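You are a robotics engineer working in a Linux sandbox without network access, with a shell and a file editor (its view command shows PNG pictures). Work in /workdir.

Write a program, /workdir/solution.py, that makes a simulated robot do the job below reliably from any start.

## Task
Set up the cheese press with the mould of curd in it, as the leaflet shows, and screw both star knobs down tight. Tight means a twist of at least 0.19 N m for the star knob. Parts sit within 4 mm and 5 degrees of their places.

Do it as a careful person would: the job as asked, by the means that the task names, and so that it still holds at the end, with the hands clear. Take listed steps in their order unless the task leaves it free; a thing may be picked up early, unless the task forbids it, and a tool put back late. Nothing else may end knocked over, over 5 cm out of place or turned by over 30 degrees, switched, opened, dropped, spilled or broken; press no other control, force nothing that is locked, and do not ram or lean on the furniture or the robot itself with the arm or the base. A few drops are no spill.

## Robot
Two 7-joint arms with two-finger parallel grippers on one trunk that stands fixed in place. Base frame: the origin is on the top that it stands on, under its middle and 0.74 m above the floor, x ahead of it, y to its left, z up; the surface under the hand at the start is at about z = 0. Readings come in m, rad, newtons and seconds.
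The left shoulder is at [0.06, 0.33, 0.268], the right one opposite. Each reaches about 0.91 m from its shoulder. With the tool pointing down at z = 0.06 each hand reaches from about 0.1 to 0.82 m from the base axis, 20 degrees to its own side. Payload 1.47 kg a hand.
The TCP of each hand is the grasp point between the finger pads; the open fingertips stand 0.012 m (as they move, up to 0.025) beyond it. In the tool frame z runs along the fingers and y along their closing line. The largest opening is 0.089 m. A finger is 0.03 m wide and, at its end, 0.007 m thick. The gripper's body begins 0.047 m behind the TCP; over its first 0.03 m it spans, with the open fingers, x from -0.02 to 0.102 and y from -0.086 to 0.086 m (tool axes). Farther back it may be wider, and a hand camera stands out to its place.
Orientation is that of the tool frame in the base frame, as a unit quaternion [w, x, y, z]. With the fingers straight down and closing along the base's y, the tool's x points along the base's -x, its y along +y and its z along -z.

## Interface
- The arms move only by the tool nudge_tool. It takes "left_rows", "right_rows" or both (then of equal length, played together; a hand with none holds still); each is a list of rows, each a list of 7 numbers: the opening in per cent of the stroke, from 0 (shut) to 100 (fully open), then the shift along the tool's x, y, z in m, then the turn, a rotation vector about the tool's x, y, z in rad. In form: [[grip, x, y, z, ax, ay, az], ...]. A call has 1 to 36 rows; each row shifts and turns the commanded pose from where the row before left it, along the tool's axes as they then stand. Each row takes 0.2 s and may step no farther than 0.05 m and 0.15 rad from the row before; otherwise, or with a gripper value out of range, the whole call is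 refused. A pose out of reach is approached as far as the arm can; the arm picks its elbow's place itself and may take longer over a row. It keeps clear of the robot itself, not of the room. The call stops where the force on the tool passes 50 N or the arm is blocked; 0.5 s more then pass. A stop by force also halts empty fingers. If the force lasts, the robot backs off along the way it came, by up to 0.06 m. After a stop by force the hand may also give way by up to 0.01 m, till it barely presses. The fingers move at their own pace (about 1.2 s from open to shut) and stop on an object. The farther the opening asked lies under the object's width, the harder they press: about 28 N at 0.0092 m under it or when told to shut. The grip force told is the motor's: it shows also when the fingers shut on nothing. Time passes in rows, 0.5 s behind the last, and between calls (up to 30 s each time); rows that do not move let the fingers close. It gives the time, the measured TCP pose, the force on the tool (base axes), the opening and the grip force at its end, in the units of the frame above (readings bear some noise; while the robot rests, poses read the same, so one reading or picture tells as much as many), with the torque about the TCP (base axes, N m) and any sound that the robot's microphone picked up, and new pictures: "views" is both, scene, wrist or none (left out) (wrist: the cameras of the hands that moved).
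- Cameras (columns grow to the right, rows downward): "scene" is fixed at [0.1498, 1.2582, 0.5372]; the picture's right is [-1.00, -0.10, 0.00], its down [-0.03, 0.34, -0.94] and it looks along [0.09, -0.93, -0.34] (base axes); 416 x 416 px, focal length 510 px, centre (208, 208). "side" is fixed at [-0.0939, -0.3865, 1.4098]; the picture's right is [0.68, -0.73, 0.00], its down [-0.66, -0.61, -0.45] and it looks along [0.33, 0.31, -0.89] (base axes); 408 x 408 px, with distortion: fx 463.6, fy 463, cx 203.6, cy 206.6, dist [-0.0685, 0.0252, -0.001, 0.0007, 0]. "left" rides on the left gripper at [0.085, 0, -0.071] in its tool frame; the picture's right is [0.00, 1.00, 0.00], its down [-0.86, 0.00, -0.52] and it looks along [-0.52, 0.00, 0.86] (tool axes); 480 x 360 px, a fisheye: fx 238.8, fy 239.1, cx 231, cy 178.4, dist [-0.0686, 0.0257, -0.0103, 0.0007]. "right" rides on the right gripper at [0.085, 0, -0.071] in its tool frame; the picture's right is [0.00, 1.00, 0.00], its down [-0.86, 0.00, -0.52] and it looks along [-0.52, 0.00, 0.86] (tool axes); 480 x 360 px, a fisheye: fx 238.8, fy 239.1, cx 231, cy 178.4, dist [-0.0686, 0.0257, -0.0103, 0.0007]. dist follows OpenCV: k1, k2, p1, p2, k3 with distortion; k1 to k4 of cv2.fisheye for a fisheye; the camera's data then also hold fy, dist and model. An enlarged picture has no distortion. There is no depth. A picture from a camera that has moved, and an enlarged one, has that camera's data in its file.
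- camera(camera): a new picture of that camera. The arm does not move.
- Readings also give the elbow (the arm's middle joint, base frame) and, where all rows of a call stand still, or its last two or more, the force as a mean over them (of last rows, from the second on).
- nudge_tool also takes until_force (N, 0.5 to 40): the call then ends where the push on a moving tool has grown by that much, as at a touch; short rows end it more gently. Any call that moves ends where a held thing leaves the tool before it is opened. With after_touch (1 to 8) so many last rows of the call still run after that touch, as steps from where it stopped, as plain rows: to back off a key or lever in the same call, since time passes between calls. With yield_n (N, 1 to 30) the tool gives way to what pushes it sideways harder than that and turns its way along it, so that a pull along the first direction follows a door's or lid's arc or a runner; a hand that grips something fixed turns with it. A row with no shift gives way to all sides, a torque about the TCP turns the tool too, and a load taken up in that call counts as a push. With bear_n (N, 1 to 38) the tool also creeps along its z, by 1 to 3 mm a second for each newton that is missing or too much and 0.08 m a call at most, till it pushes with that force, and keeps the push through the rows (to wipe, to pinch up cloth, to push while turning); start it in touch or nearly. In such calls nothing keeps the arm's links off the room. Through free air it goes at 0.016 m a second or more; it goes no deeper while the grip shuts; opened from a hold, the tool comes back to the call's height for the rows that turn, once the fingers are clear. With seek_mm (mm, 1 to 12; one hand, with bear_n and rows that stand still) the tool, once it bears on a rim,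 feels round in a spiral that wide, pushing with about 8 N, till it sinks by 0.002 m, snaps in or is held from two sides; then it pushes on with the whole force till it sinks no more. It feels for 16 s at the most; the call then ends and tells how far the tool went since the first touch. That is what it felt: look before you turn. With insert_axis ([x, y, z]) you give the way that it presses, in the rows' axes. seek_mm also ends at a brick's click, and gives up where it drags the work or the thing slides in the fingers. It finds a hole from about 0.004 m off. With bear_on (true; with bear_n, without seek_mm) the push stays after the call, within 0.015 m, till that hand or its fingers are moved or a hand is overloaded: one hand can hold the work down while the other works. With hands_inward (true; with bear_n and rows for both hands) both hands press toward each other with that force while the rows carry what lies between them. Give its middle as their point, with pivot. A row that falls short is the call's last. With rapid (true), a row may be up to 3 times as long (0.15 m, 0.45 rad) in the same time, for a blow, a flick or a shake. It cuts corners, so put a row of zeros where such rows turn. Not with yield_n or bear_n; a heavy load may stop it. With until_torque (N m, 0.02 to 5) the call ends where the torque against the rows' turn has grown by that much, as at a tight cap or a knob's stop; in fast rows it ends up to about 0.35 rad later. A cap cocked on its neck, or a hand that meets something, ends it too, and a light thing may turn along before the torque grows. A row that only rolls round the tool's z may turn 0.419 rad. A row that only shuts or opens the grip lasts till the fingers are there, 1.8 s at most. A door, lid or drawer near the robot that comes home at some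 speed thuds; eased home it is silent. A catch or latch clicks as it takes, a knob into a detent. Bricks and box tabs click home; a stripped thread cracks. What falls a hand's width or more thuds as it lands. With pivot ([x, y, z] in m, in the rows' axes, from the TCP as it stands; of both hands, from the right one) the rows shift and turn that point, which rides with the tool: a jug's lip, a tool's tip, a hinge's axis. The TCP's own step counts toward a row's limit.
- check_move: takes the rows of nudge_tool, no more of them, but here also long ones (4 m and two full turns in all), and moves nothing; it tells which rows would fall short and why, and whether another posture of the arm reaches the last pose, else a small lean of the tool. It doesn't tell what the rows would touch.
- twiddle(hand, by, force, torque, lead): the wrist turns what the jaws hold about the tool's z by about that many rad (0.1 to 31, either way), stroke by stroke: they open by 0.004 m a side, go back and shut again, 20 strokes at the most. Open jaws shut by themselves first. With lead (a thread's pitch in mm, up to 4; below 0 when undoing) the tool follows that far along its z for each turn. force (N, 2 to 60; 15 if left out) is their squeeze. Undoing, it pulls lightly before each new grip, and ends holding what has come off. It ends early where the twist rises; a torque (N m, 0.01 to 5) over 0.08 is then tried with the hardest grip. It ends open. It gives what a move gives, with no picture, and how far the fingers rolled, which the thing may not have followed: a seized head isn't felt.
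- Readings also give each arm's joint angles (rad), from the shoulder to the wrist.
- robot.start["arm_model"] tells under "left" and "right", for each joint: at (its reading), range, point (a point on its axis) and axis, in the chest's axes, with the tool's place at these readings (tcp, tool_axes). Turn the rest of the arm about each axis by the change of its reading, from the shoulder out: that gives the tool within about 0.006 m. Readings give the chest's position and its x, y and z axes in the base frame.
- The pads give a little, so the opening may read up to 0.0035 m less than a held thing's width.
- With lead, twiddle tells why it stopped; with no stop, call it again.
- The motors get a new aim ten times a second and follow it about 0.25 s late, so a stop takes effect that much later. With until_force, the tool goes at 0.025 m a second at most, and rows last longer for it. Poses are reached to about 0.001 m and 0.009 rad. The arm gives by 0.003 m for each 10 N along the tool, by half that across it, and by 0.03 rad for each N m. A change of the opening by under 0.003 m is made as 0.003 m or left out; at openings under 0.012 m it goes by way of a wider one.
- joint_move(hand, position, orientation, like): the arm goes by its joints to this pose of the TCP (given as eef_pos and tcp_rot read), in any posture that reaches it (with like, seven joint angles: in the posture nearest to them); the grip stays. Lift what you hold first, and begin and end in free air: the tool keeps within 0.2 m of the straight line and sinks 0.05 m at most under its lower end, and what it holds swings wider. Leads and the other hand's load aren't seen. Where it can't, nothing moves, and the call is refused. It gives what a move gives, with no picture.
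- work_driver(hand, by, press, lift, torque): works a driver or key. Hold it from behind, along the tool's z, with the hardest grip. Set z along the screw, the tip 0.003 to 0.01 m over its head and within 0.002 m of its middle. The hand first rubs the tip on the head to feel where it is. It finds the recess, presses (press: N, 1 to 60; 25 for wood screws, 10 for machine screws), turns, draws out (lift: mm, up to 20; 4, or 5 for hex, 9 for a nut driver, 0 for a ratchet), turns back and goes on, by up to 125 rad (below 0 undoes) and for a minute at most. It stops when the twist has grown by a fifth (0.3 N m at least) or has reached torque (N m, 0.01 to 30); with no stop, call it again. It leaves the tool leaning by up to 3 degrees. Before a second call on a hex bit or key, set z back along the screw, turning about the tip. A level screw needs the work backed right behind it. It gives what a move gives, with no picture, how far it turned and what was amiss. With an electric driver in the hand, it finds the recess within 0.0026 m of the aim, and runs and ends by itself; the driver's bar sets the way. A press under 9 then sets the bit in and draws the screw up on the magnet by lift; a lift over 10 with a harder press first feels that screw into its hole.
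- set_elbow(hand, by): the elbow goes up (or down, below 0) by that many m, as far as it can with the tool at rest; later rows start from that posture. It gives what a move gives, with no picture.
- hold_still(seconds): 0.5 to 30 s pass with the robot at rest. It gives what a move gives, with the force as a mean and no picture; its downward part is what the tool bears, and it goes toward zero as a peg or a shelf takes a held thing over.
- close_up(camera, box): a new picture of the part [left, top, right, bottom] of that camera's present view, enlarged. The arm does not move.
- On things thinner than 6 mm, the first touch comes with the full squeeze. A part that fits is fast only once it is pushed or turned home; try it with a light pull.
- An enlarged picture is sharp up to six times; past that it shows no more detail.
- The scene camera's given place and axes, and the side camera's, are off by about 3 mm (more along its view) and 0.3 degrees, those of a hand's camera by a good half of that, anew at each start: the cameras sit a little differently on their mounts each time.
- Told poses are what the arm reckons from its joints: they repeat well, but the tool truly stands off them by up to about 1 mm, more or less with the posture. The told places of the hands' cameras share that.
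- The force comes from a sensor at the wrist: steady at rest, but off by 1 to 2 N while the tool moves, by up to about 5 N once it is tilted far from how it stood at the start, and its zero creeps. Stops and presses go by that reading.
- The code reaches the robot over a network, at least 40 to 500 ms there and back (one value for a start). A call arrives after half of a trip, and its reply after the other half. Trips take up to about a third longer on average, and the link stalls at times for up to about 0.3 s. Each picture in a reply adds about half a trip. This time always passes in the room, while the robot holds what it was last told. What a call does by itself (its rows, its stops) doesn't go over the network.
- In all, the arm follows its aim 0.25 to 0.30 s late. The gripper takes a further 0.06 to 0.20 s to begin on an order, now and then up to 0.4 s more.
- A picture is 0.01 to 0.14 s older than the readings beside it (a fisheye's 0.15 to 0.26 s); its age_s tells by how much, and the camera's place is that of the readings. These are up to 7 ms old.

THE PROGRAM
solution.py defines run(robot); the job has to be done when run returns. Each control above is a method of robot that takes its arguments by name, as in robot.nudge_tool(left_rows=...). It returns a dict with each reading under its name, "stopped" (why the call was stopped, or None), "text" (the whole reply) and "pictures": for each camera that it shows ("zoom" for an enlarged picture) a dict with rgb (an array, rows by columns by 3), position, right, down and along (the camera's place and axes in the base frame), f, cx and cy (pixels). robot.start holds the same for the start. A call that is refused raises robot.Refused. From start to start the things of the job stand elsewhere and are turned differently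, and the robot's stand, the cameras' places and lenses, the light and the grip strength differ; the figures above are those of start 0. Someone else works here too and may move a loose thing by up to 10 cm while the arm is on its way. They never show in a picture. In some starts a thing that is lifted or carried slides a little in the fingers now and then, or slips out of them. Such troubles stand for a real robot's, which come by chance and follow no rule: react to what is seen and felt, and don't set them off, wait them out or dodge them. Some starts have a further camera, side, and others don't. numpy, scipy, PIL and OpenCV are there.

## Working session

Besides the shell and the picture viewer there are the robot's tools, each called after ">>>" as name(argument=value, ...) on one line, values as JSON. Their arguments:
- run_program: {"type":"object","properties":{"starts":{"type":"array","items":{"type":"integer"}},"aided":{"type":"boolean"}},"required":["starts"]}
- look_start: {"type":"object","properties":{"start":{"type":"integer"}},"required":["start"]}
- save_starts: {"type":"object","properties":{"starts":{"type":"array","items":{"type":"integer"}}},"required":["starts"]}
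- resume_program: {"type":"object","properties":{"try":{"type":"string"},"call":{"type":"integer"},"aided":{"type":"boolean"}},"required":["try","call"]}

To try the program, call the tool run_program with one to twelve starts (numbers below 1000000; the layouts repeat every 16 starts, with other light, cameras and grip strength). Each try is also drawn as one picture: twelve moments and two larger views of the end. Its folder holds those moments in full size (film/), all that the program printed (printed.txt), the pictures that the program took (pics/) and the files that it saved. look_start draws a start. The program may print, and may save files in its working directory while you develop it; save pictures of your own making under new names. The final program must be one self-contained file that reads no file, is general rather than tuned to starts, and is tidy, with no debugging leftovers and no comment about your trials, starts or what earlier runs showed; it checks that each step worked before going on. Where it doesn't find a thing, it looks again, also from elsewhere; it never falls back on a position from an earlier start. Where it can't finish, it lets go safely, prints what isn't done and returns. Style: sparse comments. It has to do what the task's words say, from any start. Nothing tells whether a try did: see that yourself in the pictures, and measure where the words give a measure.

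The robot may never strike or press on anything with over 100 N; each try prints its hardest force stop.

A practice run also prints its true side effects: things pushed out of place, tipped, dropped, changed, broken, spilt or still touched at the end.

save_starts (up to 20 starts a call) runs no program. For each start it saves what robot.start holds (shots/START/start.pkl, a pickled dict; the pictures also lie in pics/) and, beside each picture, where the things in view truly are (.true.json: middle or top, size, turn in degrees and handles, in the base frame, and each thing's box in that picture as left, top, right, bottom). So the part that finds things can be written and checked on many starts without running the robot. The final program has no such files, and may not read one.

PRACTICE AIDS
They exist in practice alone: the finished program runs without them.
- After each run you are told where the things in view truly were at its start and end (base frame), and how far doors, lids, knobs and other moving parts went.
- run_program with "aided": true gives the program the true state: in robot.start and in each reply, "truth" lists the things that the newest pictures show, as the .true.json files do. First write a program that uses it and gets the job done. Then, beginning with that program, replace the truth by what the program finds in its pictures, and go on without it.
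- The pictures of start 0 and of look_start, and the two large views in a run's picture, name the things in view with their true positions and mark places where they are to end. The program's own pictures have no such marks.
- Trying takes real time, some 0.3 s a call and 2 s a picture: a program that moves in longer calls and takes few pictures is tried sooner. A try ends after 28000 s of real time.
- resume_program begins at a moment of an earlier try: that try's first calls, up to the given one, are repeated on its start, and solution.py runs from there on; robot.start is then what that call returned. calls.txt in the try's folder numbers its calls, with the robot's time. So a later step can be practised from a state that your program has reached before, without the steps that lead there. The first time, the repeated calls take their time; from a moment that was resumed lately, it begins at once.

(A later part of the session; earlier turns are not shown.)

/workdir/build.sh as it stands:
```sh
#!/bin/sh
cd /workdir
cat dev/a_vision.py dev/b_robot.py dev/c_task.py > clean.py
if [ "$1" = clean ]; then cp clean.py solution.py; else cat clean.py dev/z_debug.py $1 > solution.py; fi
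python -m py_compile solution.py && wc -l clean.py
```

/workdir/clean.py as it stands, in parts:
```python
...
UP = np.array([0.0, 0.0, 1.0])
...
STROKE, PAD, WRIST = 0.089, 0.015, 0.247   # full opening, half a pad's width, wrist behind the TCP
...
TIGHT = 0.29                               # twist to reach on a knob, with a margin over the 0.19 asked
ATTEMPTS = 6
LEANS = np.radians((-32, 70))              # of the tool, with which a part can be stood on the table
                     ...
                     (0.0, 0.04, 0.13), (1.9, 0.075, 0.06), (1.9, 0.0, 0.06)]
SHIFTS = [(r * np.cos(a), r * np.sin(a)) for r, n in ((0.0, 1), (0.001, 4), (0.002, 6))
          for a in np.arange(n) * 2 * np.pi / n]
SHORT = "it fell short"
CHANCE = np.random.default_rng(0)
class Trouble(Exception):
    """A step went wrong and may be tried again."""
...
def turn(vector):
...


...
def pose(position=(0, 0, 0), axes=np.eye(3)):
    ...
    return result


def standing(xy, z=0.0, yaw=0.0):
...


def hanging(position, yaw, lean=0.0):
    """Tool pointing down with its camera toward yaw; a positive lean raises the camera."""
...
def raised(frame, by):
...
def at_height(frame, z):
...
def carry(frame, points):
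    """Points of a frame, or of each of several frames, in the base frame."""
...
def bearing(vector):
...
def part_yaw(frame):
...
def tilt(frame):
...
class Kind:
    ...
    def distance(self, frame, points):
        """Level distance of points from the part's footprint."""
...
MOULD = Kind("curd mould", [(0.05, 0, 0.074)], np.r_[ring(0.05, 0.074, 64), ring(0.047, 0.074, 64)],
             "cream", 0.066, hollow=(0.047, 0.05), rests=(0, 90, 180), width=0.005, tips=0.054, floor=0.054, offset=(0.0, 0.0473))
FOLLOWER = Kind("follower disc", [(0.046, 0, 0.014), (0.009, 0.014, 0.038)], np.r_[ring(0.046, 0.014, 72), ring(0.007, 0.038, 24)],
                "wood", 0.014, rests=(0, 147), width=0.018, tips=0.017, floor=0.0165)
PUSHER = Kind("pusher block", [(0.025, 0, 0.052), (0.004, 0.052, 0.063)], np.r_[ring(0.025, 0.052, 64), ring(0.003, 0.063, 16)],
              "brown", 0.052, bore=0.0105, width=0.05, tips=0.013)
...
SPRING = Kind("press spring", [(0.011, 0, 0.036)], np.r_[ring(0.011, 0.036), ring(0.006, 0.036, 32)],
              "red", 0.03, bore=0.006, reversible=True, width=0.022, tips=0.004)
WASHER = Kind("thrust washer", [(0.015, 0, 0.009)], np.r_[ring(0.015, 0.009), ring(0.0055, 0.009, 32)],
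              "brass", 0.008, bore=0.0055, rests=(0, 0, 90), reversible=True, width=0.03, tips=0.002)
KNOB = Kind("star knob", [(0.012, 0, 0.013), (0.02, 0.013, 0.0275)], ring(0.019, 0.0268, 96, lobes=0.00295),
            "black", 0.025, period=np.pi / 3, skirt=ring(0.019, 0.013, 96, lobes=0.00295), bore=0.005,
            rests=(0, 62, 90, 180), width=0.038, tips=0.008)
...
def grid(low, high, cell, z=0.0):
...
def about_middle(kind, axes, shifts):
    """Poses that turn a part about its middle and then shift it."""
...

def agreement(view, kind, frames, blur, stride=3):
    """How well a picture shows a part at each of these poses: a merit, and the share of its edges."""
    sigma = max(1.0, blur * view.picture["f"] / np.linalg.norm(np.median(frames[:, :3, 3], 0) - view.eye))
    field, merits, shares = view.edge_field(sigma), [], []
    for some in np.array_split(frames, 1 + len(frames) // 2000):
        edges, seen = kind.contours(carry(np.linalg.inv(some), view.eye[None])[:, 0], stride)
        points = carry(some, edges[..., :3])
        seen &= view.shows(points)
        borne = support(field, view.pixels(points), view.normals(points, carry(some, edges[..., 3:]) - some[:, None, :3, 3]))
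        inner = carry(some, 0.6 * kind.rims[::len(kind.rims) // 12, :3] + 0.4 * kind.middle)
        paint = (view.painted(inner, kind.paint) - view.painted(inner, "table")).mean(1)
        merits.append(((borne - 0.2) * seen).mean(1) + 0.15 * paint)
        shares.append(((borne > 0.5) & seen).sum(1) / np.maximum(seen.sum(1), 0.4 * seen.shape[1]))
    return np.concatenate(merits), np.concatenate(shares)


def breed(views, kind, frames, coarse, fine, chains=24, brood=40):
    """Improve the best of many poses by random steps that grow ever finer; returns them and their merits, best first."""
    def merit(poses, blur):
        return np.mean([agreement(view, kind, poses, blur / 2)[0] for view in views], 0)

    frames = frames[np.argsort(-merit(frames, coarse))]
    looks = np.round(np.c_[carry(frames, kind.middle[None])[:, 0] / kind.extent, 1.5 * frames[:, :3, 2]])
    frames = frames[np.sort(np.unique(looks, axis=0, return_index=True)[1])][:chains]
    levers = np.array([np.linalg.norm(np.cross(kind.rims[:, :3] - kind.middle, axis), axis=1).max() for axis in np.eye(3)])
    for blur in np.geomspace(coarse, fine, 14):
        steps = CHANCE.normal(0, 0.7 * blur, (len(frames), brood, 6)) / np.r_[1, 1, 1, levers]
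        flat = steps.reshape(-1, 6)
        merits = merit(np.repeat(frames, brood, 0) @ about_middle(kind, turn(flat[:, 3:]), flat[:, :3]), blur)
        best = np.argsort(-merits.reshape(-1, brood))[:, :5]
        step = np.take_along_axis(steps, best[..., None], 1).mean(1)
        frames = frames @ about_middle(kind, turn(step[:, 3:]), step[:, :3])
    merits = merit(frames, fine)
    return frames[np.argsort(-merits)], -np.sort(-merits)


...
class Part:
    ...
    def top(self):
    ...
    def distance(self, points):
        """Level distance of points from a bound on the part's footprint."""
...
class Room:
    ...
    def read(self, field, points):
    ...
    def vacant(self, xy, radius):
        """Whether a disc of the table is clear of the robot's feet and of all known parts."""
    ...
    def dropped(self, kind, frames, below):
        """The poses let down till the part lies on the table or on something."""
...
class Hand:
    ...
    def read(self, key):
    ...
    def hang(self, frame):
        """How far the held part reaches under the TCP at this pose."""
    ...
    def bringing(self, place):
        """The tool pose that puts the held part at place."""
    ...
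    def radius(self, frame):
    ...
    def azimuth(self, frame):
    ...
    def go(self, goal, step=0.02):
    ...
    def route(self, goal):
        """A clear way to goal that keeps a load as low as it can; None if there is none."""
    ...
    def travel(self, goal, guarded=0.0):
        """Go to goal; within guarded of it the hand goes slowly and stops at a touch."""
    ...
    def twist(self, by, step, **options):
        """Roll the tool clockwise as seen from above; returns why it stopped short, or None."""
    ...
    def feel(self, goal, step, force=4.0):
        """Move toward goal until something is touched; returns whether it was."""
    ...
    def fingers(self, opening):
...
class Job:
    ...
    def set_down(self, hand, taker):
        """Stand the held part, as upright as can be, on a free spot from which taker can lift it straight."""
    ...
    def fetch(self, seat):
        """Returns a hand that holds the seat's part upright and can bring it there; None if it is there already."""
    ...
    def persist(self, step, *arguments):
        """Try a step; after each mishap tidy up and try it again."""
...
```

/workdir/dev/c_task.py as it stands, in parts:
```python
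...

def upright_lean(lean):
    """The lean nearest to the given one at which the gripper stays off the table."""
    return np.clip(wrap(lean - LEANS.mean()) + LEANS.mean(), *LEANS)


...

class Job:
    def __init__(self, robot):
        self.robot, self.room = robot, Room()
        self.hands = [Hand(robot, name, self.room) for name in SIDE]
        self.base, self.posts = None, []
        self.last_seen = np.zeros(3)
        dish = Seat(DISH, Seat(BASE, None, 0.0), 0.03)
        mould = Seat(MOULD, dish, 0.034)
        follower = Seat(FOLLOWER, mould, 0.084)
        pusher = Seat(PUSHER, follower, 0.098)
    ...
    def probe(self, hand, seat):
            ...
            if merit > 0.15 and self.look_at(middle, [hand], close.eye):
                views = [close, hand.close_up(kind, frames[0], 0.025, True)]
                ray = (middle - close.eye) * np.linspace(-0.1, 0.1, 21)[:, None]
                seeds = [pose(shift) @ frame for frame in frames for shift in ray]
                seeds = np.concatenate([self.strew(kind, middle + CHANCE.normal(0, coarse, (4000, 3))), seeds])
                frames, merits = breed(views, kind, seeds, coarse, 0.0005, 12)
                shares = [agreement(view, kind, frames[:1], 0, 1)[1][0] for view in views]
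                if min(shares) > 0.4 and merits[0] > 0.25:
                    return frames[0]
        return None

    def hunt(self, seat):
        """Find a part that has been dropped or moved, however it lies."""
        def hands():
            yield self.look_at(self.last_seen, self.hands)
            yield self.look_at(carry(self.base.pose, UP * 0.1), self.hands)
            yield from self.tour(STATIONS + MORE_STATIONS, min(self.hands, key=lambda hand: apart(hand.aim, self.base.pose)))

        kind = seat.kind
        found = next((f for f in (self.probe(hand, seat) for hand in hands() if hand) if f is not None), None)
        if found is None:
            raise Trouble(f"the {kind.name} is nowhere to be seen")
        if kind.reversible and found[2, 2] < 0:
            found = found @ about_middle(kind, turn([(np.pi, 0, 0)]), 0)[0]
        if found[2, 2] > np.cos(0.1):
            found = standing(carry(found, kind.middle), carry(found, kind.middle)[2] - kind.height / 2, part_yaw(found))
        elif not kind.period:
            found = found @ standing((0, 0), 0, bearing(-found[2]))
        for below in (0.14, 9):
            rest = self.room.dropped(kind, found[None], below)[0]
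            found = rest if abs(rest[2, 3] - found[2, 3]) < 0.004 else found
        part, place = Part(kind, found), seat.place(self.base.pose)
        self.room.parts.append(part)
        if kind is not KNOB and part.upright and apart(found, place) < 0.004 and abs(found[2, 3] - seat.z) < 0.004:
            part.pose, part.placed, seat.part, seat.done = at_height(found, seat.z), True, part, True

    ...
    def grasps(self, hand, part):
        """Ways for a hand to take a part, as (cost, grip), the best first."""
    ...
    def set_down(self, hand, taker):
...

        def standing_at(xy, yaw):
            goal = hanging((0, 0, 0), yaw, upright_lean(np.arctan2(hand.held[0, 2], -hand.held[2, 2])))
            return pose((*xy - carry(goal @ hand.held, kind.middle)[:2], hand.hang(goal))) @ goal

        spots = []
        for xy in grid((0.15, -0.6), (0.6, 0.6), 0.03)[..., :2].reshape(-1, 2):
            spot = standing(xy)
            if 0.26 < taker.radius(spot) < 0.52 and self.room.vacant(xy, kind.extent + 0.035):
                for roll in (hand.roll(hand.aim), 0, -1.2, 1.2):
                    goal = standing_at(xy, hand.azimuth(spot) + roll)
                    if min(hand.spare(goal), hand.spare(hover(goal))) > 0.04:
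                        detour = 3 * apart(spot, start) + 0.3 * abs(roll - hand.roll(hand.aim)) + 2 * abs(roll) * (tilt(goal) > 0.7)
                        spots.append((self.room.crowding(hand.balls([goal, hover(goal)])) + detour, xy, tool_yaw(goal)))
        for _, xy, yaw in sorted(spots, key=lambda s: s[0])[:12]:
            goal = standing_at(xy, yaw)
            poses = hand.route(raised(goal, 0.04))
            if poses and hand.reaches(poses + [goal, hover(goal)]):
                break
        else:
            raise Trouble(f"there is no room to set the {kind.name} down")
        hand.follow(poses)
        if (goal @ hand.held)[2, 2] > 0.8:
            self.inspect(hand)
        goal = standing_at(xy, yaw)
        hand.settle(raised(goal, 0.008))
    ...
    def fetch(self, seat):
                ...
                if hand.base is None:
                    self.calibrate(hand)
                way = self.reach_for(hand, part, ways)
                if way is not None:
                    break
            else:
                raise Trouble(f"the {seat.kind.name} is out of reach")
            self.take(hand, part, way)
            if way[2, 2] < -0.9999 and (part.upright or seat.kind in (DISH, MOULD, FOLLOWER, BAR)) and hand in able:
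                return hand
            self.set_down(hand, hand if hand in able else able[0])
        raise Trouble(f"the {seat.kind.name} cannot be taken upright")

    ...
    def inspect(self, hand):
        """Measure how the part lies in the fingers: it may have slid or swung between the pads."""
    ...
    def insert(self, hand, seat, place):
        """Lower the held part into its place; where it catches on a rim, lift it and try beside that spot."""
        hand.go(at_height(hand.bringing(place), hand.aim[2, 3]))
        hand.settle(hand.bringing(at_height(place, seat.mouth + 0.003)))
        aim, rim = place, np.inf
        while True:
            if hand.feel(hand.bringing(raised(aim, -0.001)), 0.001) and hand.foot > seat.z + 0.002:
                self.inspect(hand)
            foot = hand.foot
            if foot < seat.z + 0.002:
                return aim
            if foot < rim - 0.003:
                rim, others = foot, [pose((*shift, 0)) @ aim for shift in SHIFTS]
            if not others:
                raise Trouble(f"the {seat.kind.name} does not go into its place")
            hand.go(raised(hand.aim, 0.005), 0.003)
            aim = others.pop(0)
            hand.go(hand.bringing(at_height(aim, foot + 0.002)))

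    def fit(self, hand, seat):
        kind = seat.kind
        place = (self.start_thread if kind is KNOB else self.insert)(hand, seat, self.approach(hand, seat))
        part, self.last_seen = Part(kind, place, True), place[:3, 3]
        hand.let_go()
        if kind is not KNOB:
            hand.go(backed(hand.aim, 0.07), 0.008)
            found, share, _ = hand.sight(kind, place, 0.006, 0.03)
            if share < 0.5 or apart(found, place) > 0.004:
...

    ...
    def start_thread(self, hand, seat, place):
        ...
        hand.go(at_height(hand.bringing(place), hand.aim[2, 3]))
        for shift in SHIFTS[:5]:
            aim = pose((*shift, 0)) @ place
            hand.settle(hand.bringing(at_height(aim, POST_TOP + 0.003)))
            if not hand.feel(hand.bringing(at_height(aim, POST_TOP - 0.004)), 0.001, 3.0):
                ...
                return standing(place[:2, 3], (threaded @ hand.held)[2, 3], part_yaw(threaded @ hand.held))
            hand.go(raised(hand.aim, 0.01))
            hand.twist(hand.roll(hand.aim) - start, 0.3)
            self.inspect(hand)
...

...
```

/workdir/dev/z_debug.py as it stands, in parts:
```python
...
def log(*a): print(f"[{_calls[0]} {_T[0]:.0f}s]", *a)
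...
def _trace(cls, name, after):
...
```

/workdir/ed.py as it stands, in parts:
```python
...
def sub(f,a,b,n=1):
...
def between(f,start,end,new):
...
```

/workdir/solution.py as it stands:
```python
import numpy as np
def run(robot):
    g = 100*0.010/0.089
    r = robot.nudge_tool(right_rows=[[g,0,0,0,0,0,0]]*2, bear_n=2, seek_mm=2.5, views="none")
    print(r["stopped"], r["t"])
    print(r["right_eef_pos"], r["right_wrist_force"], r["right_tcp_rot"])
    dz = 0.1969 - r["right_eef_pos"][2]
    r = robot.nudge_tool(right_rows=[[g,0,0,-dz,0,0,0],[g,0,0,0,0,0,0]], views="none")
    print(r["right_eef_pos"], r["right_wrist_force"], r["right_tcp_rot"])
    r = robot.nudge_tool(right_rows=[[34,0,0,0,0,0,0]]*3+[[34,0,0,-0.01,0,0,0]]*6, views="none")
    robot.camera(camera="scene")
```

```bash
cd /workdir && cat ed.py && python - <<'E'
from ed import *
sub('a','''SHIFTS = [(r * np.cos(a), r * np.sin(a)) for r, n in ((0.0, 1), (0.001, 4), (0.002, 6))
          for a in np.arange(n) * 2 * np.pi / n]
''','')
sub('a','ATTEMPTS = 6','ATTEMPTS = 8')
sub('a','''def agreement(view''','''def rested(kind, frame):
    """The pose turned to the nearest tilt at which the part can lie on a flat top."""
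    angle, hinge = np.arccos(np.clip(frame[2, 2], -1, 1)), np.cross(frame[2, :3], UP) + (1e-9, 0, 0)
    rests = np.radians(kind.rests + (180,) * kind.reversible)
    change = rests[np.abs(rests - angle).argmin()] - angle
    return frame @ about_middle(kind, turn([change * hinge / np.linalg.norm(hinge)]), 0)[0]


def agreement(view''')
sub('a','''def breed(views, kind, frames, coarse, fine, chains=24, brood=40):
    """Improve the best of many poses by random steps that grow ever finer; returns them and their merits, best first."""
''','''def breed(views, kind, frames, coarse, fine, chains=24, brood=40, level=False):
    """Improve the best of many poses by random steps that grow ever finer; level steps keep height and tilt.

    Returns the poses and their merits, the best first.
    """
''')
sub('a','''        flat = steps.reshape(-1, 6)
''','''        if level:
            up = frames[:, None, 2, :3]
            rise, swing = (up * (part * up).sum(2, keepdims=True) for part in np.split(steps, 2, 2))
            steps = np.dstack([steps[..., :3] - rise, swing + UP * steps[..., 5:]])
        flat = steps.reshape(-1, 6)
''')
sub('c','''class Job:
''','''def next_spot(place, misses):
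    """The likeliest pose near place for a part that has failed to go in at the missed poses."""
    shifts = grid((-0.004, -0.004), (0.0041, 0.0041), 0.0002).reshape(-1, 3)
    gaps = np.linalg.norm(shifts[:, None, :2] - [(miss - place)[:2, 3] for miss in misses], axis=2)
    odds = np.log(1.1 - np.exp(-(gaps / 0.001) ** 2)).sum(1) - (np.linalg.norm(shifts, axis=1) / 0.002) ** 2
    return pose(shifts[odds.argmax()]) @ place


class Job:
''')
between('c','''        aim, rim = place, np.inf
''','''    def fit(self''','''        aim, rim = place, np.inf
        for _ in range(24):
            if hand.feel(hand.bringing(raised(aim, -0.001)), 0.001) and hand.foot > seat.z + 0.002:
                self.inspect(hand)
            foot = hand.foot
            if foot < seat.z + 0.002:
                return aim
            if foot < rim - 0.003:
                rim, centre, misses = foot, aim, []
            misses += [aim, hand.tcp @ hand.held]
            aim = next_spot(centre, misses)
            hand.go(raised(hand.aim, 0.005), 0.003)
            hand.go(hand.bringing(at_height(aim, foot + 0.002)))
        raise Trouble(f"the {seat.kind.name} does not go into its place")

''')
sub('c','''        for shift in SHIFTS[:5]:
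            aim = pose((*shift, 0)) @ place
            hand.settle''','''        aim, misses = place, []
        for _ in range(5):
            hand.settle''')
sub('c','''            hand.go(raised(hand.aim, 0.01))
            hand.twist(''','''            misses += [aim, threaded @ hand.held]
            aim = next_spot(place, misses)
            hand.go(raised(hand.aim, 0.01))
            hand.twist(''')
sub('c','''                    return frames[0]
        return None
''','''                    return self.come_to_rest(views, kind, frames[0])
        return None

    def come_to_rest(self, views, kind, found):
        """Correct a fitted pose by how the part has to lie, unless it may lean on something."""
        if kind.reversible and found[2, 2] < 0:
            found = found @ about_middle(kind, turn([(np.pi, 0, 0)]), 0)[0]
        rest = min((self.room.dropped(kind, rested(kind, found)[None], below)[0] for below in (0.02, 0.14, 9)),
                   key=lambda rest: abs(carry(rest - found, kind.middle)[2]))
        frames, merits = breed(views, kind, rest[None], 0.003, 0.0005, level=True)
        free = np.mean([agreement(view, kind, found[None], 0.00025)[0] for view in views])
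        alone = self.room.vacant(carry(found, kind.middle)[:2], np.hypot(kind.extent, kind.height / 2) + 0.005)
        found = frames[0] if alone or merits[0] > 0.75 * free else found
        if found[2, 2] > 0.9999:
            return standing(found[:2, 3], found[2, 3], part_yaw(found))
        return found if kind.period else found @ standing((0, 0), 0, bearing(-found[2]))
''')
between('c','''        if kind.reversible and found[2, 2] < 0:
            found = found @ about_middle(kind, turn([(np.pi, 0, 0)]), 0)[0]
        if found[2, 2] > np.cos(0.1)''','''        part, place = Part''','')
sub('c','''            if 0.26 < taker.radius(spot) < 0.52 and self.room.vacant(xy, kind.extent + 0.035):
''','''            if (min(h.radius(spot) for h in self.hands) > 0.26 and taker.radius(spot) < 0.52
                    and self.room.vacant(xy, kind.extent + 0.035)):
''')
sub('c','''        for _, xy, yaw in sorted(spots, key=lambda s: s[0])[:12]:
            goal = standing_at(xy, yaw)
            poses = hand.route(raised(goal, 0.04))
''','''        for _, xy, yaw in sorted(spots, key=lambda s: s[0])[:40]:
            goal = standing_at(xy, yaw)
            ways = self.grasps(taker, Part(kind, standing(xy, 0, part_yaw(goal @ hand.held))))
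            poses = hand.route(raised(goal, 0.04)) if ways and straight(ways[0][1]) else None
''')
sub('c','''            if way[2, 2] < -0.9999 and (''','''            if straight(way) and (''')
sub('c','''def upright_lean(lean):''','''def straight(way):
    return way[2, 2] < -0.9999


def upright_lean(lean):''')
E
./build.sh && sed -n '/def probe/,/def calibrate/p' dev/c_task.py
```

```text
import sys
def sub(f,a,b,n=1):
    p='/workdir/dev/'+{'a':'a_vision.py','b':'b_robot.py','c':'c_task.py','z':'z_debug.py'}.get(f,f)
    s=open(p).read()
    assert s.count(a)>=1, ('missing',a[:60])
    assert n==0 or s.count(a)==n, ('count',s.count(a),a[:60])
    open(p,'w').write(s.replace(a,b))
def between(f,start,end,new):
    p='/workdir/dev/'+{'a':'a_vision.py','b':'b_robot.py','c':'c_task.py','z':'z_debug.py'}.get(f,f)
    s=open(p).read(); i=s.index(start); j=s.index(end,i+1) if end else len(s)
    open(p,'w').write(s[:i]+new+s[j:])
1502 clean.py
    def probe(self, hand, seat):
        """Look for the seat's part in any pose, from where the hand is and then from another side."""
        kind, view = seat.kind, hand.picture()
        middles = view.eye + CHANCE.uniform(-0.35, 0.35, (150000, 3))
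        middles[:, 2] = self.room.read(self.room.tops(0.14), middles) + min(kind.waist, 0.025)
        odds = view.shows(middles) * (1.001 - view.painted(middles, "table")) * (0.1 + view.painted(middles, kind.paint))
        odds *= np.exp(-np.linalg.norm((middles - self.last_seen)[:, :2], axis=1) / 0.2) * (self.room.read(self.room.to_wall, middles) > -0.02)
        on_post = [raised(seat.place(self.base.pose), rise) for rise in np.arange(0, seat.mouth - seat.z + 0.001, 0.002)]
        seeds = np.concatenate([self.strew(kind, CHANCE.choice(middles, 16000, p=odds / odds.sum())), on_post])
        coarse = min(kind.extent, 0.04) / 5
        leads = []
        for frame in breed([view], kind, seeds, coarse, coarse / 3)[0]:
            middle = carry(frame, kind.middle)
            known = [carry(p.pose, kind.middle) for p in self.room.parts if p.kind is kind]
            rays = [(point - view.eye) / np.linalg.norm(point - view.eye) for point in [middle, *known, *(l[1] for l in leads)]]
            if len(leads) < 3 and all(np.linalg.norm(ray - rays[0]) > 2.5 * min(kind.extent, 0.03) for ray in rays[1:]):
                close = hand.close_up(kind, frame, 0.015, True)
                seeds = np.concatenate([self.strew(kind, middle + CHANCE.normal(0, coarse, (4000, 3))), [frame]])
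                frames, merits = breed([close], kind, seeds, coarse, coarse / 5, 12)
                leads.append((merits[0], middle, close, frames))
        for merit, _, close, frames in sorted(leads, key=lambda lead: -lead[0])[:2]:
            middle = carry(frames[0], kind.middle)
            if merit > 0.15 and self.look_at(middle, [hand], close.eye):
                views = [close, hand.close_up(kind, frames[0], 0.025, True)]
                ray = (middle - close.eye) * np.linspace(-0.1, 0.1, 21)[:, None]
                seeds = [pose(shift) @ frame for frame in frames for shift in ray]
                seeds = np.concatenate([self.strew(kind, middle + CHANCE.normal(0, coarse, (4000, 3))), seeds])
                frames, merits = breed(views, kind, seeds, coarse, 0.0005, 12)
                shares = [agreement(view, kind, frames[:1], 0, 1)[1][0] for view in views]
                if min(shares) > 0.4 and merits[0] > 0.25:
                    return self.come_to_rest(views, kind, frames[0])
        return None

    def come_to_rest(self, views, kind, found):
        """Correct a fitted pose by how the part has to lie, unless it may lean on something."""
        if kind.reversible and found[2, 2] < 0:
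            found = found @ about_middle(kind, turn([(np.pi, 0, 0)]), 0)[0]
        rest = min((self.room.dropped(kind, rested(kind, found)[None], below)[0] for below in (0.02, 0.14, 9)),
                   key=lambda rest: abs(carry(rest - found, kind.middle)[2]))
        frames, merits = breed(views, kind, rest[None], 0.003, 0.0005, level=True)
        free = np.mean([agreement(view, kind, found[None], 0.00025)[0] for view in views])
        alone = self.room.vacant(carry(found, kind.middle)[:2], np.hypot(kind.extent, kind.height / 2) + 0.005)
        found = frames[0] if alone or merits[0] > 0.75 * free else found
        if found[2, 2] > 0.9999:
            return standing(found[:2, 3], found[2, 3], part_yaw(found))
        return found if kind.period else found @ standing((0, 0), 0, bearing(-found[2]))

    def hunt(self, seat):
        """Find a part that has been dropped or moved, however it lies."""
        def hands():
            yield self.look_at(self.last_seen, self.hands)
            yield self.look_at(carry(self.base.pose, UP * 0.1), self.hands)
            yield from self.tour(STATIONS + MORE_STATIONS, min(self.hands, key=lambda hand: apart(hand.aim, self.base.pose)))

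        kind = seat.kind
        found = next((f for f in (self.probe(hand, seat) for hand in hands() if hand) if f is not None), None)
        if found is None:
            raise Trouble(f"the {kind.name} is nowhere to be seen")
        part, place = Part(kind, found), seat.place(self.base.pose)
        self.room.parts.append(part)
        if kind is not KNOB and part.upright and apart(found, place) < 0.004 and abs(found[2, 3] - seat.z) < 0.004:
            part.pose, part.placed, seat.part, seat.done = at_height(found, seat.z), True, part, True

    def calibrate(self, hand):
```

```bash
cd /workdir && cat > dev/drop1.py <<'E'
_KINDS = [SPRING, PUSHER, KNOB, MOULD, FOLLOWER, WASHER]
def _truth(j, kind):
    for h in j.hands:
        for t in h.readings.get("truth", []) if isinstance(h.readings.get("truth"), list) else []:
            if t.get("name", "").startswith(kind.name): log("TRUTH", h.name, {k: v for k, v in t.items() if k not in ("box", "handles")})
_trace(Job, "hunt", lambda j, r, s: _truth(j, s.kind))
def _exp(self):
    self.persist(self.survey)
    rng = np.random.default_rng(int(abs(self.base.pose[0, 3]) * 1e4))
    for kind in _KINDS:
        seat = next(s for s in self.seats if s.kind is kind)
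        log("##### KIND", kind.name)
        def drop():
            hand = self.fetch(seat)
            spots = [xy for xy in grid((0.2, -0.5), (0.5, 0.5), 0.02)[..., :2].reshape(-1, 2) if 0.28 < hand.radius(standing(xy)) < 0.5 and min(h.radius(standing(xy)) for h in self.hands) > 0.27 and self.room.read(self.room.to_leaflet, xy[None])[0] > 0.12]
            xy = max(spots, key=lambda xy: min(p.distance(xy) for p in self.room.parts))
            yaw = hand.azimuth(standing(xy)) + rng.uniform(-1.2, 1.2)
            goal = hanging((0, 0, 0), yaw, 0.8)
            goal = pose((*xy - carry(goal @ hand.held, kind.middle)[:2], hand.hang(goal) + 0.06)) @ goal
            hand.travel(goal)
            self.last_seen = np.r_[xy, 0.02]
            hand.fingers(STROKE); hand.load = None
            hand.go(raised(hand.aim, 0.05)); log("DROPPED", xy)
        def again():
            hand = self.fetch(seat)
            self.inspect(hand)
            log("### RECOVERED", kind.name)
            self.set_down(hand, hand)
        try:
            self.persist(drop); self.persist(again)
        except Trouble: log("### GAVE UP", kind.name)
Job.run = _exp
ATTEMPTS = 3
E
./build.sh dev/drop1.py
```

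```text
1502 clean.py
```

>>> run_program(starts=[4], aided=true)

```text
start 4: the program ran to its end; ended at 1095 s after 904 calls; force stops 0; side effects: none; picture: runs/030_start4/film.png
truly, at the start (base frame, m): press base middle [0.368, -0.1, 0.111], turned -90.0 degrees; whey dish middle [0.419, 0.187, 0.012], turned -109.0 degrees; curd mould middle [0.399, -0.529, 0.037], turned 42.0 degrees; follower disc middle [0.151, 0.038, 0.019], turned 37.0 degrees; pusher block middle [0.26, -0.483, 0.032], turned -5.0 degrees; press bar middle [0.158, -0.141, 0.009], turned 39.0 degrees; press spring middle [0.344, 0.324, 0.018], turned -1.0 degrees; thrust washer middle [0.201, -0.35, 0.005], turned 135.0 degrees; press spring middle [0.187, 0.174, 0.018], turned 72.0 degrees; thrust washer middle [0.538, -0.275, 0.005], turned 88.0 degrees; star knob middle [0.312, -0.348, 0.014], turned -80.0 degrees; star knob middle [0.379, -0.338, 0.014], turned -144.0 degrees; leaflet middle [0.628, 0.222, 0.133], turned -85.0 degrees
truly, at the end (base frame, m): press base middle [0.374, -0.1, 0.111], turned -87.0 degrees; whey dish middle [0.419, 0.187, 0.012], turned -109.0 degrees; curd mould middle [0.423, -0.299, 0.037], turned 115.0 degrees; follower disc middle [0.355, -0.34, 0.048], turned 66.0 degrees; pusher block middle [0.573, -0.336, 0.025], turned -85.0 degrees; press bar middle [0.158, -0.141, 0.009], turned 39.0 degrees; press spring middle [0.411, -0.44, 0.01], turned -46.0 degrees; thrust washer middle [0.201, -0.35, 0.005], turned 135.0 degrees; press spring middle [0.239, 0.12, 0.018], turned 70.0 degrees; thrust washer middle [0.3, -0.51, 0.005], turned -24.0 degrees; star knob middle [0.326, -0.387, 0.017], turned -151.0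 degrees; star knob middle [0.401, -0.4, 0.014], turned -79.0 degrees
[158 213s] HUNTED press spring [ 399.16 -452.52   11.06 -135.9    89.74] axis [ 0.7181  0.6959 -0.0045] seated False
[228 344s] HUNTED pusher block [ 548.26 -344.62   24.99  170.42   89.99] axis [ 0.9861 -0.1664 -0.0001] seated False
[255 369s] TROUBLE there is no room to set the pusher block down
[258 379s] TROUBLE there is no room to set the pusher block down
[260 385s] TROUBLE there is no room to set the pusher block down
[260 385s] TROUBLE too many mishaps
[267 400s] TROUBLE the pusher block is not properly in the fingers
[280 418s] HUNTED star knob [ 439.5  -158.05   29.99   88.41   87.05] axis [ 0.9987 -0.006  -0.0514] seated False
[441 538s] HUNTED star knob [ 455.32 -147.96   50.1    99.39   74.04] axis [ 0.9613 -0.0186 -0.275 ] seated False
[503 562s] TROUBLE the star knob is not properly in the fingers
[614 620s] HUNTED star knob [ 445.01 -167.83    0.97 -101.75   78.8 ] axis [ 0.9808 -0.0164 -0.1943] seated False
[614 620s] TROUBLE the star knob is out of reach
[616 625s] TROUBLE the star knob is out of reach
[616 625s] TROUBLE too many mishaps
[637 660s] HUNTED curd mould [ 421.58 -273.17    0.    152.19    0.  ] axis [0. 0. 1.] seated False
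[646 675s] TROUBLE there is no room to set the curd mould down
[649 689s] TROUBLE there is no room to set the curd mould down
[652 701s] TROUBLE there is no room to set the curd mould down
[652 701s] TROUBLE too many mishaps
[670 745s] TROUBLE the left hand stopped: stopped in row 4 (left hand): the held thing left the tool; the commanded pose is now th
[681 760s] HUNTED follower disc [ 154.59   39.88    0.   -111.99    0.  ] axis [0. 0. 1.] seated False
[707 792s] TROUBLE the right hand finds no clear way
[763 884s] HUNTED follower disc [ 357.02 -343.07    0.    130.26    0.  ] axis [0. 0. 1.] seated False
[767 889s] TROUBLE the follower disc has moved
[841 992s] HUNTED follower disc [ 433.76 -298.35   36.7   -13.41   32.98] axis [-0.5296  0.1262 -0.8388] seated False
[841 992s] TROUBLE the follower disc is out of reach
[843 996s] TROUBLE the follower disc is out of reach
[843 996s] TROUBLE too many mishaps
[863 1030s] HUNTED thrust washer [ 299.41 -524.89    0.      4.07    0.  ] axis [0. 0. 1.] seated False
[873 1048s] TROUBLE the right hand stopped: stopped in row 7 (right hand): the held thing left the tool; the commanded pose is now
[885 1064s] HUNTED thrust washer [ 299.77 -524.79    0.      0.9     0.  ] axis [0. 0. 1.] seated False
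```

```bash
cd /workdir && grep "#\|TOOK\|SET DOWN\|TROUBLE\|HUNTED\|TRUTH\|DROPPED\|breed" runs/030_start4/log.txt | cut -c1-200 | head -120
```

```text
[50 66s] ##### KIND press spring
[80 120s] TOOK left press spring lean 0 held [ 0.6913 -0.     28.5975] q [-0.332 -0.223  0.403  2.899  0.188  0.461 -0.101]
[88 133s] SET DOWN [299.5  121.    88.9  -39.99   0.26] [ 0.096 -0.325  0.667  2.759  0.326  0.661 -0.222]
[120 182s] TOOK right press spring lean 0 held [ 0.7394  0.     29.1984] q [ 0.365  0.546  0.747  2.058 -0.545  0.742  0.325]
[125 196s] DROPPED [ 0.48 -0.4 ]
[128 199s] breed 32 press spring 1 [0.56 0.55 0.55 0.54] [1.0] [ 539.01 -278.44   12.41    6.25   18.88] axis [ 0.17 -0.28  0.95] 1.3s
[129 199s] breed 33 press spring 1 [0.3  0.28 0.27 0.27] [0.61] [ 544.42 -276.86   15.07   55.13   20.21] axis [ 0.08 -0.34  0.94] 0.6s
[130 199s] breed 34 press spring 1 [0.6  0.6  0.6  0.59] [0.87] [ 398.93 -452.85   10.04  133.83   89.74] axis [ 0.72  0.69 -0.  ] 0.6s
[131 199s] breed 35 press spring 1 [0.3  0.3  0.3  0.29] [0.58] [ 282.24 -455.3    38.97   11.45   87.88] axis [ 0.2  -0.98 -0.04] 0.6s
[158 213s] breed 36 press spring 2 [0.61 0.61 0.6  0.6 ] [0.87, 0.89] [ 424.76 -427.8     9.28  -45.92   90.  ] axis [-0.72 -0.7  -0.  ] 1.3s
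[158 213s] breed 37 press spring 2 [0.57] [0.83, 0.84] [ 399.16 -452.52   11.06  -45.91   89.74] axis [ 0.72  0.7  -0.  ] 0.6s
[158 213s] HUNTED press spring [ 399.16 -452.52   11.06 -135.9    89.74] axis [ 0.7181  0.6959 -0.0045] seated False
[158 213s] TRUTH left {'name': 'press spring', 'centre': [0.3, 0.12, 0.018], 'size': [0.022, 0.022, 0.036], 'yaw': -42.0, 'tilt': 0, 'foot_top_z': [0.0, 0.036]}
[158 213s] TRUTH left {'name': 'press spring', 'centre': [0.187, 0.174, 0.018], 'size': [0.022, 0.022, 0.036], 'yaw': 72.0, 'tilt': 0, 'foot_top_z': [0.0, 0.036]}
[158 213s] TRUTH right {'name': 'press spring', 'centre': [0.411, -0.44, 0.01], 'size': [0.022, 0.022, 0.036], 'yaw': -46.0, 'tilt': 90, 'foot_top_z': [-0.004, 0.025]}
[158 213s] TRUTH right {'name': 'press spring', 'centre': [0.187, 0.174, 0.018], 'size': [0.022, 0.022, 0.036], 'yaw': 72.0, 'tilt': 0, 'foot_top_z': [0.0, 0.036]}
[173 245s] TOOK left press spring lean 0 held [-0.1277 -0.     28.3994] q [ 1.655 -1.002 -1.183  3.094 -1.159  1.018  0.817]
[181 257s] SET DOWN [238.9  121.4   88.4  -43.58   1.34] [ 1.892 -0.906 -1.152  2.841 -0.993  1.035  0.826]
[198 293s] TOOK right press spring lean 0 held [ 0.0159  0.     28.9018] q [ 1.613  0.899 -0.742  1.496 -2.464 -1.019  2.765]
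[199 293s] ### RECOVERED press spring
[207 306s] SET DOWN [240.5  120.2   89.    61.59   0.26] [ 1.651  0.848 -0.808  1.471 -2.487 -1.11   2.78 ]
[207 306s] ##### KIND pusher block
[215 323s] TOOK right pusher block lean 0 held [-0.0445 -0.     35.8   ] q [ 0.565  0.464 -1.475  2.567 -2.361 -0.686  2.377]
[219 331s] DROPPED [ 0.48 -0.36]
[222 334s] breed 50 pusher block 1 [0.51 0.51 0.5  0.5 ] [0.75] [ 578.65 -322.75   25.09   20.65   84.66] axis [-0.17 -0.98 -0.09] 1.3s
[223 334s] breed 51 pusher block 1 [0.65 0.45 0.44 0.4 ] [0.89] [ 548.87 -344.48   24.57   80.06   87.65] axis [ 0.99 -0.17  0.04] 0.7s
[224 334s] breed 52 pusher block 1 [0.54 0.31 0.3  0.3 ] [0.72] [ 546.35 -344.31   28.98   82.35   83.47] axis [ 0.98 -0.15 -0.11] 0.7s
[225 334s] breed 53 pusher block 1 [0.31 0.29 0.29 0.26] [0.61] [ 433.69 -506.63  102.64  123.66   36.15] axis [-0.55 -0.21 -0.81] 0.7s
[228 344s] breed 54 pusher block 2 [0.59 0.59 0.5  0.35] [0.84, 0.89] [ 548.61 -345.1    22.55   80.09   88.44] axis [ 0.99 -0.16  0.03] 1.4s
[228 344s] breed 55 pusher block 2 [0.58] [0.82, 0.9] [ 548.26 -344.62   24.99   80.43   89.99] axis [ 0.99 -0.17 -0.  ] 0.6s
[228 344s] HUNTED pusher block [ 548.26 -344.62   24.99  170.42   89.99] axis [ 0.9861 -0.1664 -0.0001] seated False
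[228 344s] TRUTH left {'name': 'pusher block', 'centre': [0.26, -0.483, 0.032], 'size': [0.05, 0.05, 0.063], 'yaw': -5.0, 'tilt': 0, 'foot_top_z': [0.0, 0.063]}
[228 344s] TRUTH right {'name': 'pusher block', 'centre': [0.578, -0.349, 0.025], 'size': [0.05, 0.05, 0.063], 'yaw': -100.0, 'tilt': 90, 'foot_top_z': [-0.01, 0.06]}
[255 369s] TOOK right pusher block lean 85 held [-25.9986  -0.      13.1084] q [ 0.353  1.166 -0.935  1.131 -2.274 -1.326  2.789]
[255 369s] TROUBLE there is no room to set the pusher block down
[258 379s] TROUBLE there is no room to set the pusher block down
[260 385s] TROUBLE there is no room to set the pusher block down
[260 385s] TROUBLE too many mishaps
[260 385s] ### GAVE UP pusher block
[260 385s] ##### KIND star knob
[267 400s] TROUBLE the pusher block is not properly in the fingers
[274 410s] breed 57 star knob 1 [0.55 0.55 0.54 0.54] [0.83] [ 469.51 -101.39   57.81  -91.18   88.68] axis [-1.    0.02  0.02] 1.4s
[275 410s] breed 58 star knob 1 [0.27 0.26 0.26 0.24] [0.78] [ 441.9  -106.04   39.14  102.43   87.7 ] axis [ 1.    0.01 -0.04] 0.7s
[276 410s] breed 59 star knob 1 [0.39 0.39 0.33 0.31] [0.62] [ 440.17 -161.69   46.76   89.81   87.87] axis [ 1.    0.   -0.04] 0.7s
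[277 410s] breed 60 star knob 1 [0.29 0.23 0.23 0.22] [0.44] [ 439.21 -128.78   20.79  -90.43   87.63] axis [ 1.    0.   -0.04] 0.7s
[280 418s] breed 61 star knob 2 [0.41 0.39 0.38 0.34] [0.7, 0.55] [ 439.5  -158.05   29.99   88.41   87.05] axis [ 1.   -0.01 -0.05] 1.3s
[280 418s] breed 62 star knob 2 [0.24] [0.55, 0.43] [ 439.99 -160.26   45.93   90.66   89.99] axis [1.   0.01 0.  ] 0.6s
[280 418s] HUNTED star knob [ 439.5  -158.05   29.99   88.41   87.05] axis [ 0.9987 -0.006  -0.0514] seated False
[280 418s] TRUTH left {'name': 'star knob', 'centre': [0.312, -0.348, 0.014], 'size': [0.043, 0.037, 0.028], 'yaw': -80.0, 'tilt': 0, 'foot_top_z': [0.0, 0.028]}
[280 418s] TRUTH left {'name': 'star knob', 'centre': [0.379, -0.338, 0.014], 'size': [0.043, 0.037, 0.028], 'yaw': -144.0, 'tilt': 0, 'foot_top_z': [0.0, 0.028]}
[280 418s] TRUTH right {'name': 'star knob', 'centre': [0.312, -0.348, 0.014], 'size': [0.043, 0.037, 0.028], 'yaw': -80.0, 'tilt': 0, 'foot_top_z': [0.0, 0.028]}
[280 418s] TRUTH right {'name': 'star knob', 'centre': [0.379, -0.338, 0.014], 'size': [0.043, 0.037, 0.028], 'yaw': -144.0, 'tilt': 0, 'foot_top_z': [0.0, 0.028]}
[288 433s] TOOK right star knob lean 0 held [-0.2213 -0.     32.4005] q [ 1.129  0.485 -1.463  2.571 -2.325 -0.691  2.478]
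[292 440s] DROPPED [ 0.36 -0.32]
[295 443s] breed 64 star knob 1 [0.54 0.54 0.54 0.54] [0.98] [ 231.81 -121.45   33.64  -54.91   49.63] axis [ 0.47 -0.6  -0.65] 1.4s
[296 443s] breed 65 star knob 1 [0.52 0.51 0.51 0.47] [0.9] [ 242.1  -128.99   25.06 -147.61   49.64] axis [-0.48  0.59  0.65] 0.6s
[297 443s] breed 66 star knob 1 [0.27 0.24 0.22 0.21] [0.45] [ 439.96 -105.92   18.21   90.47   88.24] axis [ 1.    0.01 -0.03] 0.6s
[298 443s] breed 67 star knob 1 [0.37 0.28 0.28 0.24] [0.5] [ 440.32 -186.43   49.35   88.39   87.3 ] axis [ 1.   -0.02 -0.05] 0.7s
[301 451s] breed 68 star knob 2 [0.24 0.22 0.21 0.21] [0.87, 0.19] [ 218.94 -105.75  -11.38 -148.24   49.5 ] axis [-0.47  0.6   0.65] 1.3s
[304 456s] breed 69 star knob 2 [0.24 0.24 0.23 0.23] [0.51, 0.39] [ 478.   -187.83   28.72  -91.01   83.81] axis [-0.99  0.01  0.11] 1.3s
[323 463s] breed 70 star knob 1 [0.54 0.53 0.52 0.51] [0.83] [ 468.72 -151.11   54.81  -90.79   89.11] axis [-1.    0.01 -0.02] 1.6s
[324 463s] breed 71 star knob 1 [0.27 0.21 0.2  0.2 ] [0.47] [ 439.27 -124.88   43.2   -89.91   89.03] axis [ 1.    0.   -0.02] 0.7s
[325 463s] breed 72 star knob 1 [0.23 0.22 0.2  0.19] [0.49] [452.08 -62.37  54.68 -85.75  89.4 ] axis [-1.   -0.08  0.01] 0.7s
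[326 463s] breed 73 star knob 1 [0.23 0.17 0.15 0.15] [0.47] [ 439.28 -105.04   43.86   90.22   88.82] axis [ 1.    0.   -0.02] 0.7s
[345 477s] breed 74 star knob 2 [0.1  0.04 0.04 0.03] [0.44, 0.1] [ 465.09 -140.54   16.32  -90.46   89.43] axis [-1.    0.    0.01] 1.4s
[356 482s] breed 75 star knob 2 [0.08 0.08 0.08 0.04] [0.46, 0.1] [452.49 -62.79  46.41 -90.17  89.56] axis [-1.    0.    0.01] 1.4s
[359 488s] breed 76 star knob 1 [0.51 0.49 0.49 0.46] [0.98] [ -55.51 -201.86   10.66  -88.68   60.49] axis [-0.87  0.05  0.49] 1.5s
[360 488s] breed 77 star knob 1 [0.37 0.36 0.36 0.36] [0.53] [ -54.27 -206.54   10.96  -90.52   60.46] axis [-0.87  0.03  0.49] 0.7s
[361 488s] breed 78 star knob 1 [0.34 0.31 0.3  0.3 ] [0.83] [ -78.6  -299.38   30.28 -127.     59.51] axis [ 0.86 -0.06 -0.51] 0.7s
[362 488s] breed 79 star knob 1 [0.27 0.26 0.24 0.24] [0.46] [ -84.84 -187.01   10.85  142.3    56.2 ] axis [-0.83 -0.    0.56] 0.7s
[407 505s] breed 80 star knob 1 [0.56 0.55 0.54 0.53] [0.84] [ 468.31 -152.92   50.62  -85.13   87.39] axis [-1.    0.01 -0.05] 1.5s
[408 505s] breed 81 star knob 1 [0.22 0.21 0.18 0.18] [0.41] [ 452.38 -126.34   20.57   88.47   88.45] axis [ 1.   -0.03  0.03] 0.7s
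[409 505s] breed 82 star knob 1 [0.21 0.19 0.19 0.18] [0.44] [439.07 -64.59  48.83  90.27  89.44] axis [1.   0.   0.01] 0.7s
[410 505s] breed 83 star knob 1 [0.28 0.28 0.27 0.27] [0.43] [ 300.41 -101.68   64.08 -115.7    67.64] axis [ 0.92  0.03 -0.38] 0.7s
[413 514s] breed 84 star knob 2 [0.11 0.11 0.11 0.08] [0.46, 0.11] [307.24 -97.6   81.37 -94.91  67.59] axis [ 0.92  0.03 -0.38] 1.5s
[432 522s] breed 85 star knob 2 [0.11 0.09 0.05 0.05] [0.48, 0.06] [ 439.84 -137.96   13.5    90.43   88.22] axis [1.   0.   0.03] 1.4s
[435 530s] breed 86 star knob 1 [0.66 0.65 0.65 0.64] [0.98] [ 447.2  -144.12   26.96  -90.74   77.12] axis [ 0.97  0.01 -0.22] 1.5s
[436 530s] breed 87 star knob 1 [0.3  0.3  0.29 0.29] [0.58] [ 448.88 -133.96   25.26  106.74   75.76] axis [ 0.97 -0.01 -0.25] 0.7s
[437 530s] breed 88 star knob 1 [0.27 0.27 0.24 0.22] [0.54] [447.52 -94.89  21.53  88.4   76.75] axis [ 0.97 -0.01 -0.23] 0.7s
[438 530s] breed 89 star knob 1 [0.29 0.28 0.28 0.27] [0.61] [466.01 -71.24  47.88 -17.2   73.26] axis [-0.95  0.09  0.29] 0.7s
[441 538s] breed 90 star knob 2 [0.29 0.26 0.25 0.24] [0.54, 0.52] [ 455.32 -147.96   50.1    99.39   74.04] axis [ 0.96 -0.02 -0.27] 1.4s
[441 538s] breed 91 star knob 2 [0.15] [0.45, 0.25] [ 450.09 -149.89   21.9    89.89   89.99] axis [ 1. -0.  0.] 0.6s
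[441 538s] HUNTED star knob [ 455.32 -147.96   50.1    99.39   74.04] axis [ 0.9613 -0.0186 -0.275 ] seated False
[441 538s] TRUTH left {'name': 'star knob', 'centre': [0.312, -0.348, 0.014], 'size': [0.043, 0.037, 0.028], 'yaw': -80.0, 'tilt': 0, 'foot_top_z': [0.0, 0.028]}
[441 538s] TRUTH left {'name': 'star knob', 'centre': [0.379, -0.338, 0.014], 'size': [0.043, 0.037, 0.028], 'yaw': -144.0, 'tilt': 0, 'foot_top_z': [0.0, 0.028]}
[441 538s] TRUTH right {'name': 'star knob', 'centre': [0.341, -0.363, 0.017], 'size': [0.043, 0.037, 0.028], 'yaw': -103.0, 'tilt': 57, 'foot_top_z': [-0.014, 0.048]}
[441 538s] TRUTH right {'name': 'star knob', 'centre': [0.389, -0.345, 0.014], 'size': [0.043, 0.037, 0.028], 'yaw': -111.0, 'tilt': 0, 'foot_top_z': [0.0, 0.028]}
[503 562s] TROUBLE the star knob is not properly in the fingers
[519 584s] breed 92 star knob 1 [0.51 0.5  0.5  0.5 ] [0.97] [ 449.87 -168.35    9.71   87.9    88.14] axis [ 1.   -0.03  0.03] 1.5s
[520 584s] breed 93 star knob 1 [0.25 0.22 0.14 0.14] [0.47] [465.59 -98.46  58.64 -90.13  89.69] axis [-1.    0.    0.01] 0.7s
[521 584s] breed 94 star knob 1 [0.3  0.3  0.27 0.27] [0.47] [ 439.   -134.28   45.28   90.25   89.89] axis [ 1.  0. -0.] 0.7s
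[522 584s] breed 95 star knob 1 [0.21 0.21 0.21 0.21] [0.39] [ 443.77 -111.85   45.45   92.93   83.77] axis [0.99 0.04 0.11] 0.7s
[541 596s] breed 96 star knob 2 [0.17 0.16 0.16 0.14] [0.45, 0.16] [ 451.07 -153.12   22.59   93.84   87.11] axis [ 1.    0.03 -0.05] 1.4s
[592 610s] breed 97 star knob 1 [0.56 0.55 0.55 0.55] [0.97] [ 480.54 -148.62   24.9   -90.04   83.53] axis [-0.99  0.02  0.11] 1.5s
[593 610s] breed 98 star knob 1 [0.38 0.37 0.37 0.37] [0.51] [ 450.64 -153.34   30.33 -102.03   78.75] axis [ 0.98 -0.02 -0.2 ] 0.7s
[594 610s] breed 99 star knob 1 [0.26 0.26 0.21 0.21] [0.5] [449.88 -98.42  23.11  88.61  78.99] axis [ 0.98 -0.01 -0.19] 0.7s
[595 610s] breed 100 star knob 1 [0.3  0.3  0.28 0.28] [0.45] [ 450.71 -122.88   30.02  -51.75   79.54] axis [ 0.98 -0.04 -0.18] 0.7s
[614 620s] breed 101 star knob 2 [0.29 0.26 0.26 0.25] [0.55, 0.42] [ 445.01 -167.83    0.97 -101.75   78.8 ] axis [ 0.98 -0.02 -0.19] 1.3s
[614 620s] breed 102 star knob 2 [0.13] [0.21, 0.21] [ 454.98 -164.05   45.93  -96.64   89.9 ] axis [ 0.99 -0.12  0.  ] 0.6s
[614 620s] HUNTED star knob [ 445.01 -167.83    0.97 -101.75   78.8 ] axis [ 0.9808 -0.0164 -0.1943] seated False
[614 620s] TRUTH left {'name': 'star knob', 'centre': [0.341, -0.363, 0.017], 'size': [0.043, 0.037, 0.028], 'yaw': -103.0, 'tilt': 57, 'foot_top_z': [-0.014, 0.048]}
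[614 620s] TRUTH left {'name': 'star knob', 'centre': [0.389, -0.345, 0.014], 'size': [0.043, 0.037, 0.028], 'yaw': -111.0, 'tilt': 0, 'foot_top_z': [0.0, 0.028]}
[614 620s] TRUTH right {'name': 'star knob', 'centre': [0.341, -0.363, 0.017], 'size': [0.043, 0.037, 0.028], 'yaw': -103.0, 'tilt': 57, 'foot_top_z': [-0.014, 0.048]}
[614 620s] TRUTH right {'name': 'star knob', 'centre': [0.389, -0.345, 0.014], 'size': [0.043, 0.037, 0.028], 'yaw': -111.0, 'tilt': 0, 'foot_top_z': [0.0, 0.028]}
[614 620s] TROUBLE the star knob is out of reach
[616 625s] TROUBLE the star knob is out of reach
[616 625s] TROUBLE too many mishaps
[616 625s] ### GAVE UP star knob
[616 625s] ##### KIND curd mould
[624 639s] TOOK right curd mould lean 0 held [-0.2432 47.3    77.8825] q [ 0.443  0.775 -1.229  1.969 -2.285 -1.054  2.48 ]
[630 650s] DROPPED [ 0.36 -0.32]
[633 654s] breed 104 curd mould 1 [0.77 0.76 0.76 0.76] [1.0] [ 422.92 -272.78   -0.16 -148.36    0.75] axis [-0.01  0.    1.  ] 1.4s
[634 654s] breed 105 curd mould 1 [0.79 0.78 0.78 0.78] [0.99] [ 421.06 -272.91   -3.03  108.79    0.8 ] axis [ 0.01 -0.    1.  ] 0.7s
[637 660s] breed 106 curd mould 2 [0.78 0.78 0.77 0.77] [0.99, 0.95] [ 421.11 -273.31   -0.58  157.6     0.45] axis [0.01 0.   1.  ] 1.4s
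[637 660s] breed 107 curd mould 2 [0.78] [0.98, 0.95] [ 421.58 -273.17    0.    152.19    0.  ] axis [ 0. -0.  1.] 0.6s
[637 660s] HUNTED curd mould [ 421.58 -273.17    0.    152.19    0.  ] axis [0. 0. 1.] seated False
[637 660s] TRUTH left {'name': 'curd mould', 'centre': [0.399, -0.529, 0.037], 'size': [0.1, 0.1, 0.074], 'yaw': 42.0, 'tilt': 0, 'foot_top_z': [0.0, 0.074]}
[637 660s] TRUTH right {'name': 'curd mould', 'centre': [0.422, -0.273, 0.037], 'size': [0.1, 0.1, 0.074], 'yaw': 113.0, 'tilt': 0, 'foot_top_z': [0.0, 0.074]}
[645 675s] TOOK right curd mould lean 0 held [ -0.8136 -47.3     79.1881] q [ 2.258  0.195 -2.211  2.604  0.248  0.667 -0.195]
[646 675s] ### RECOVERED curd mould
```

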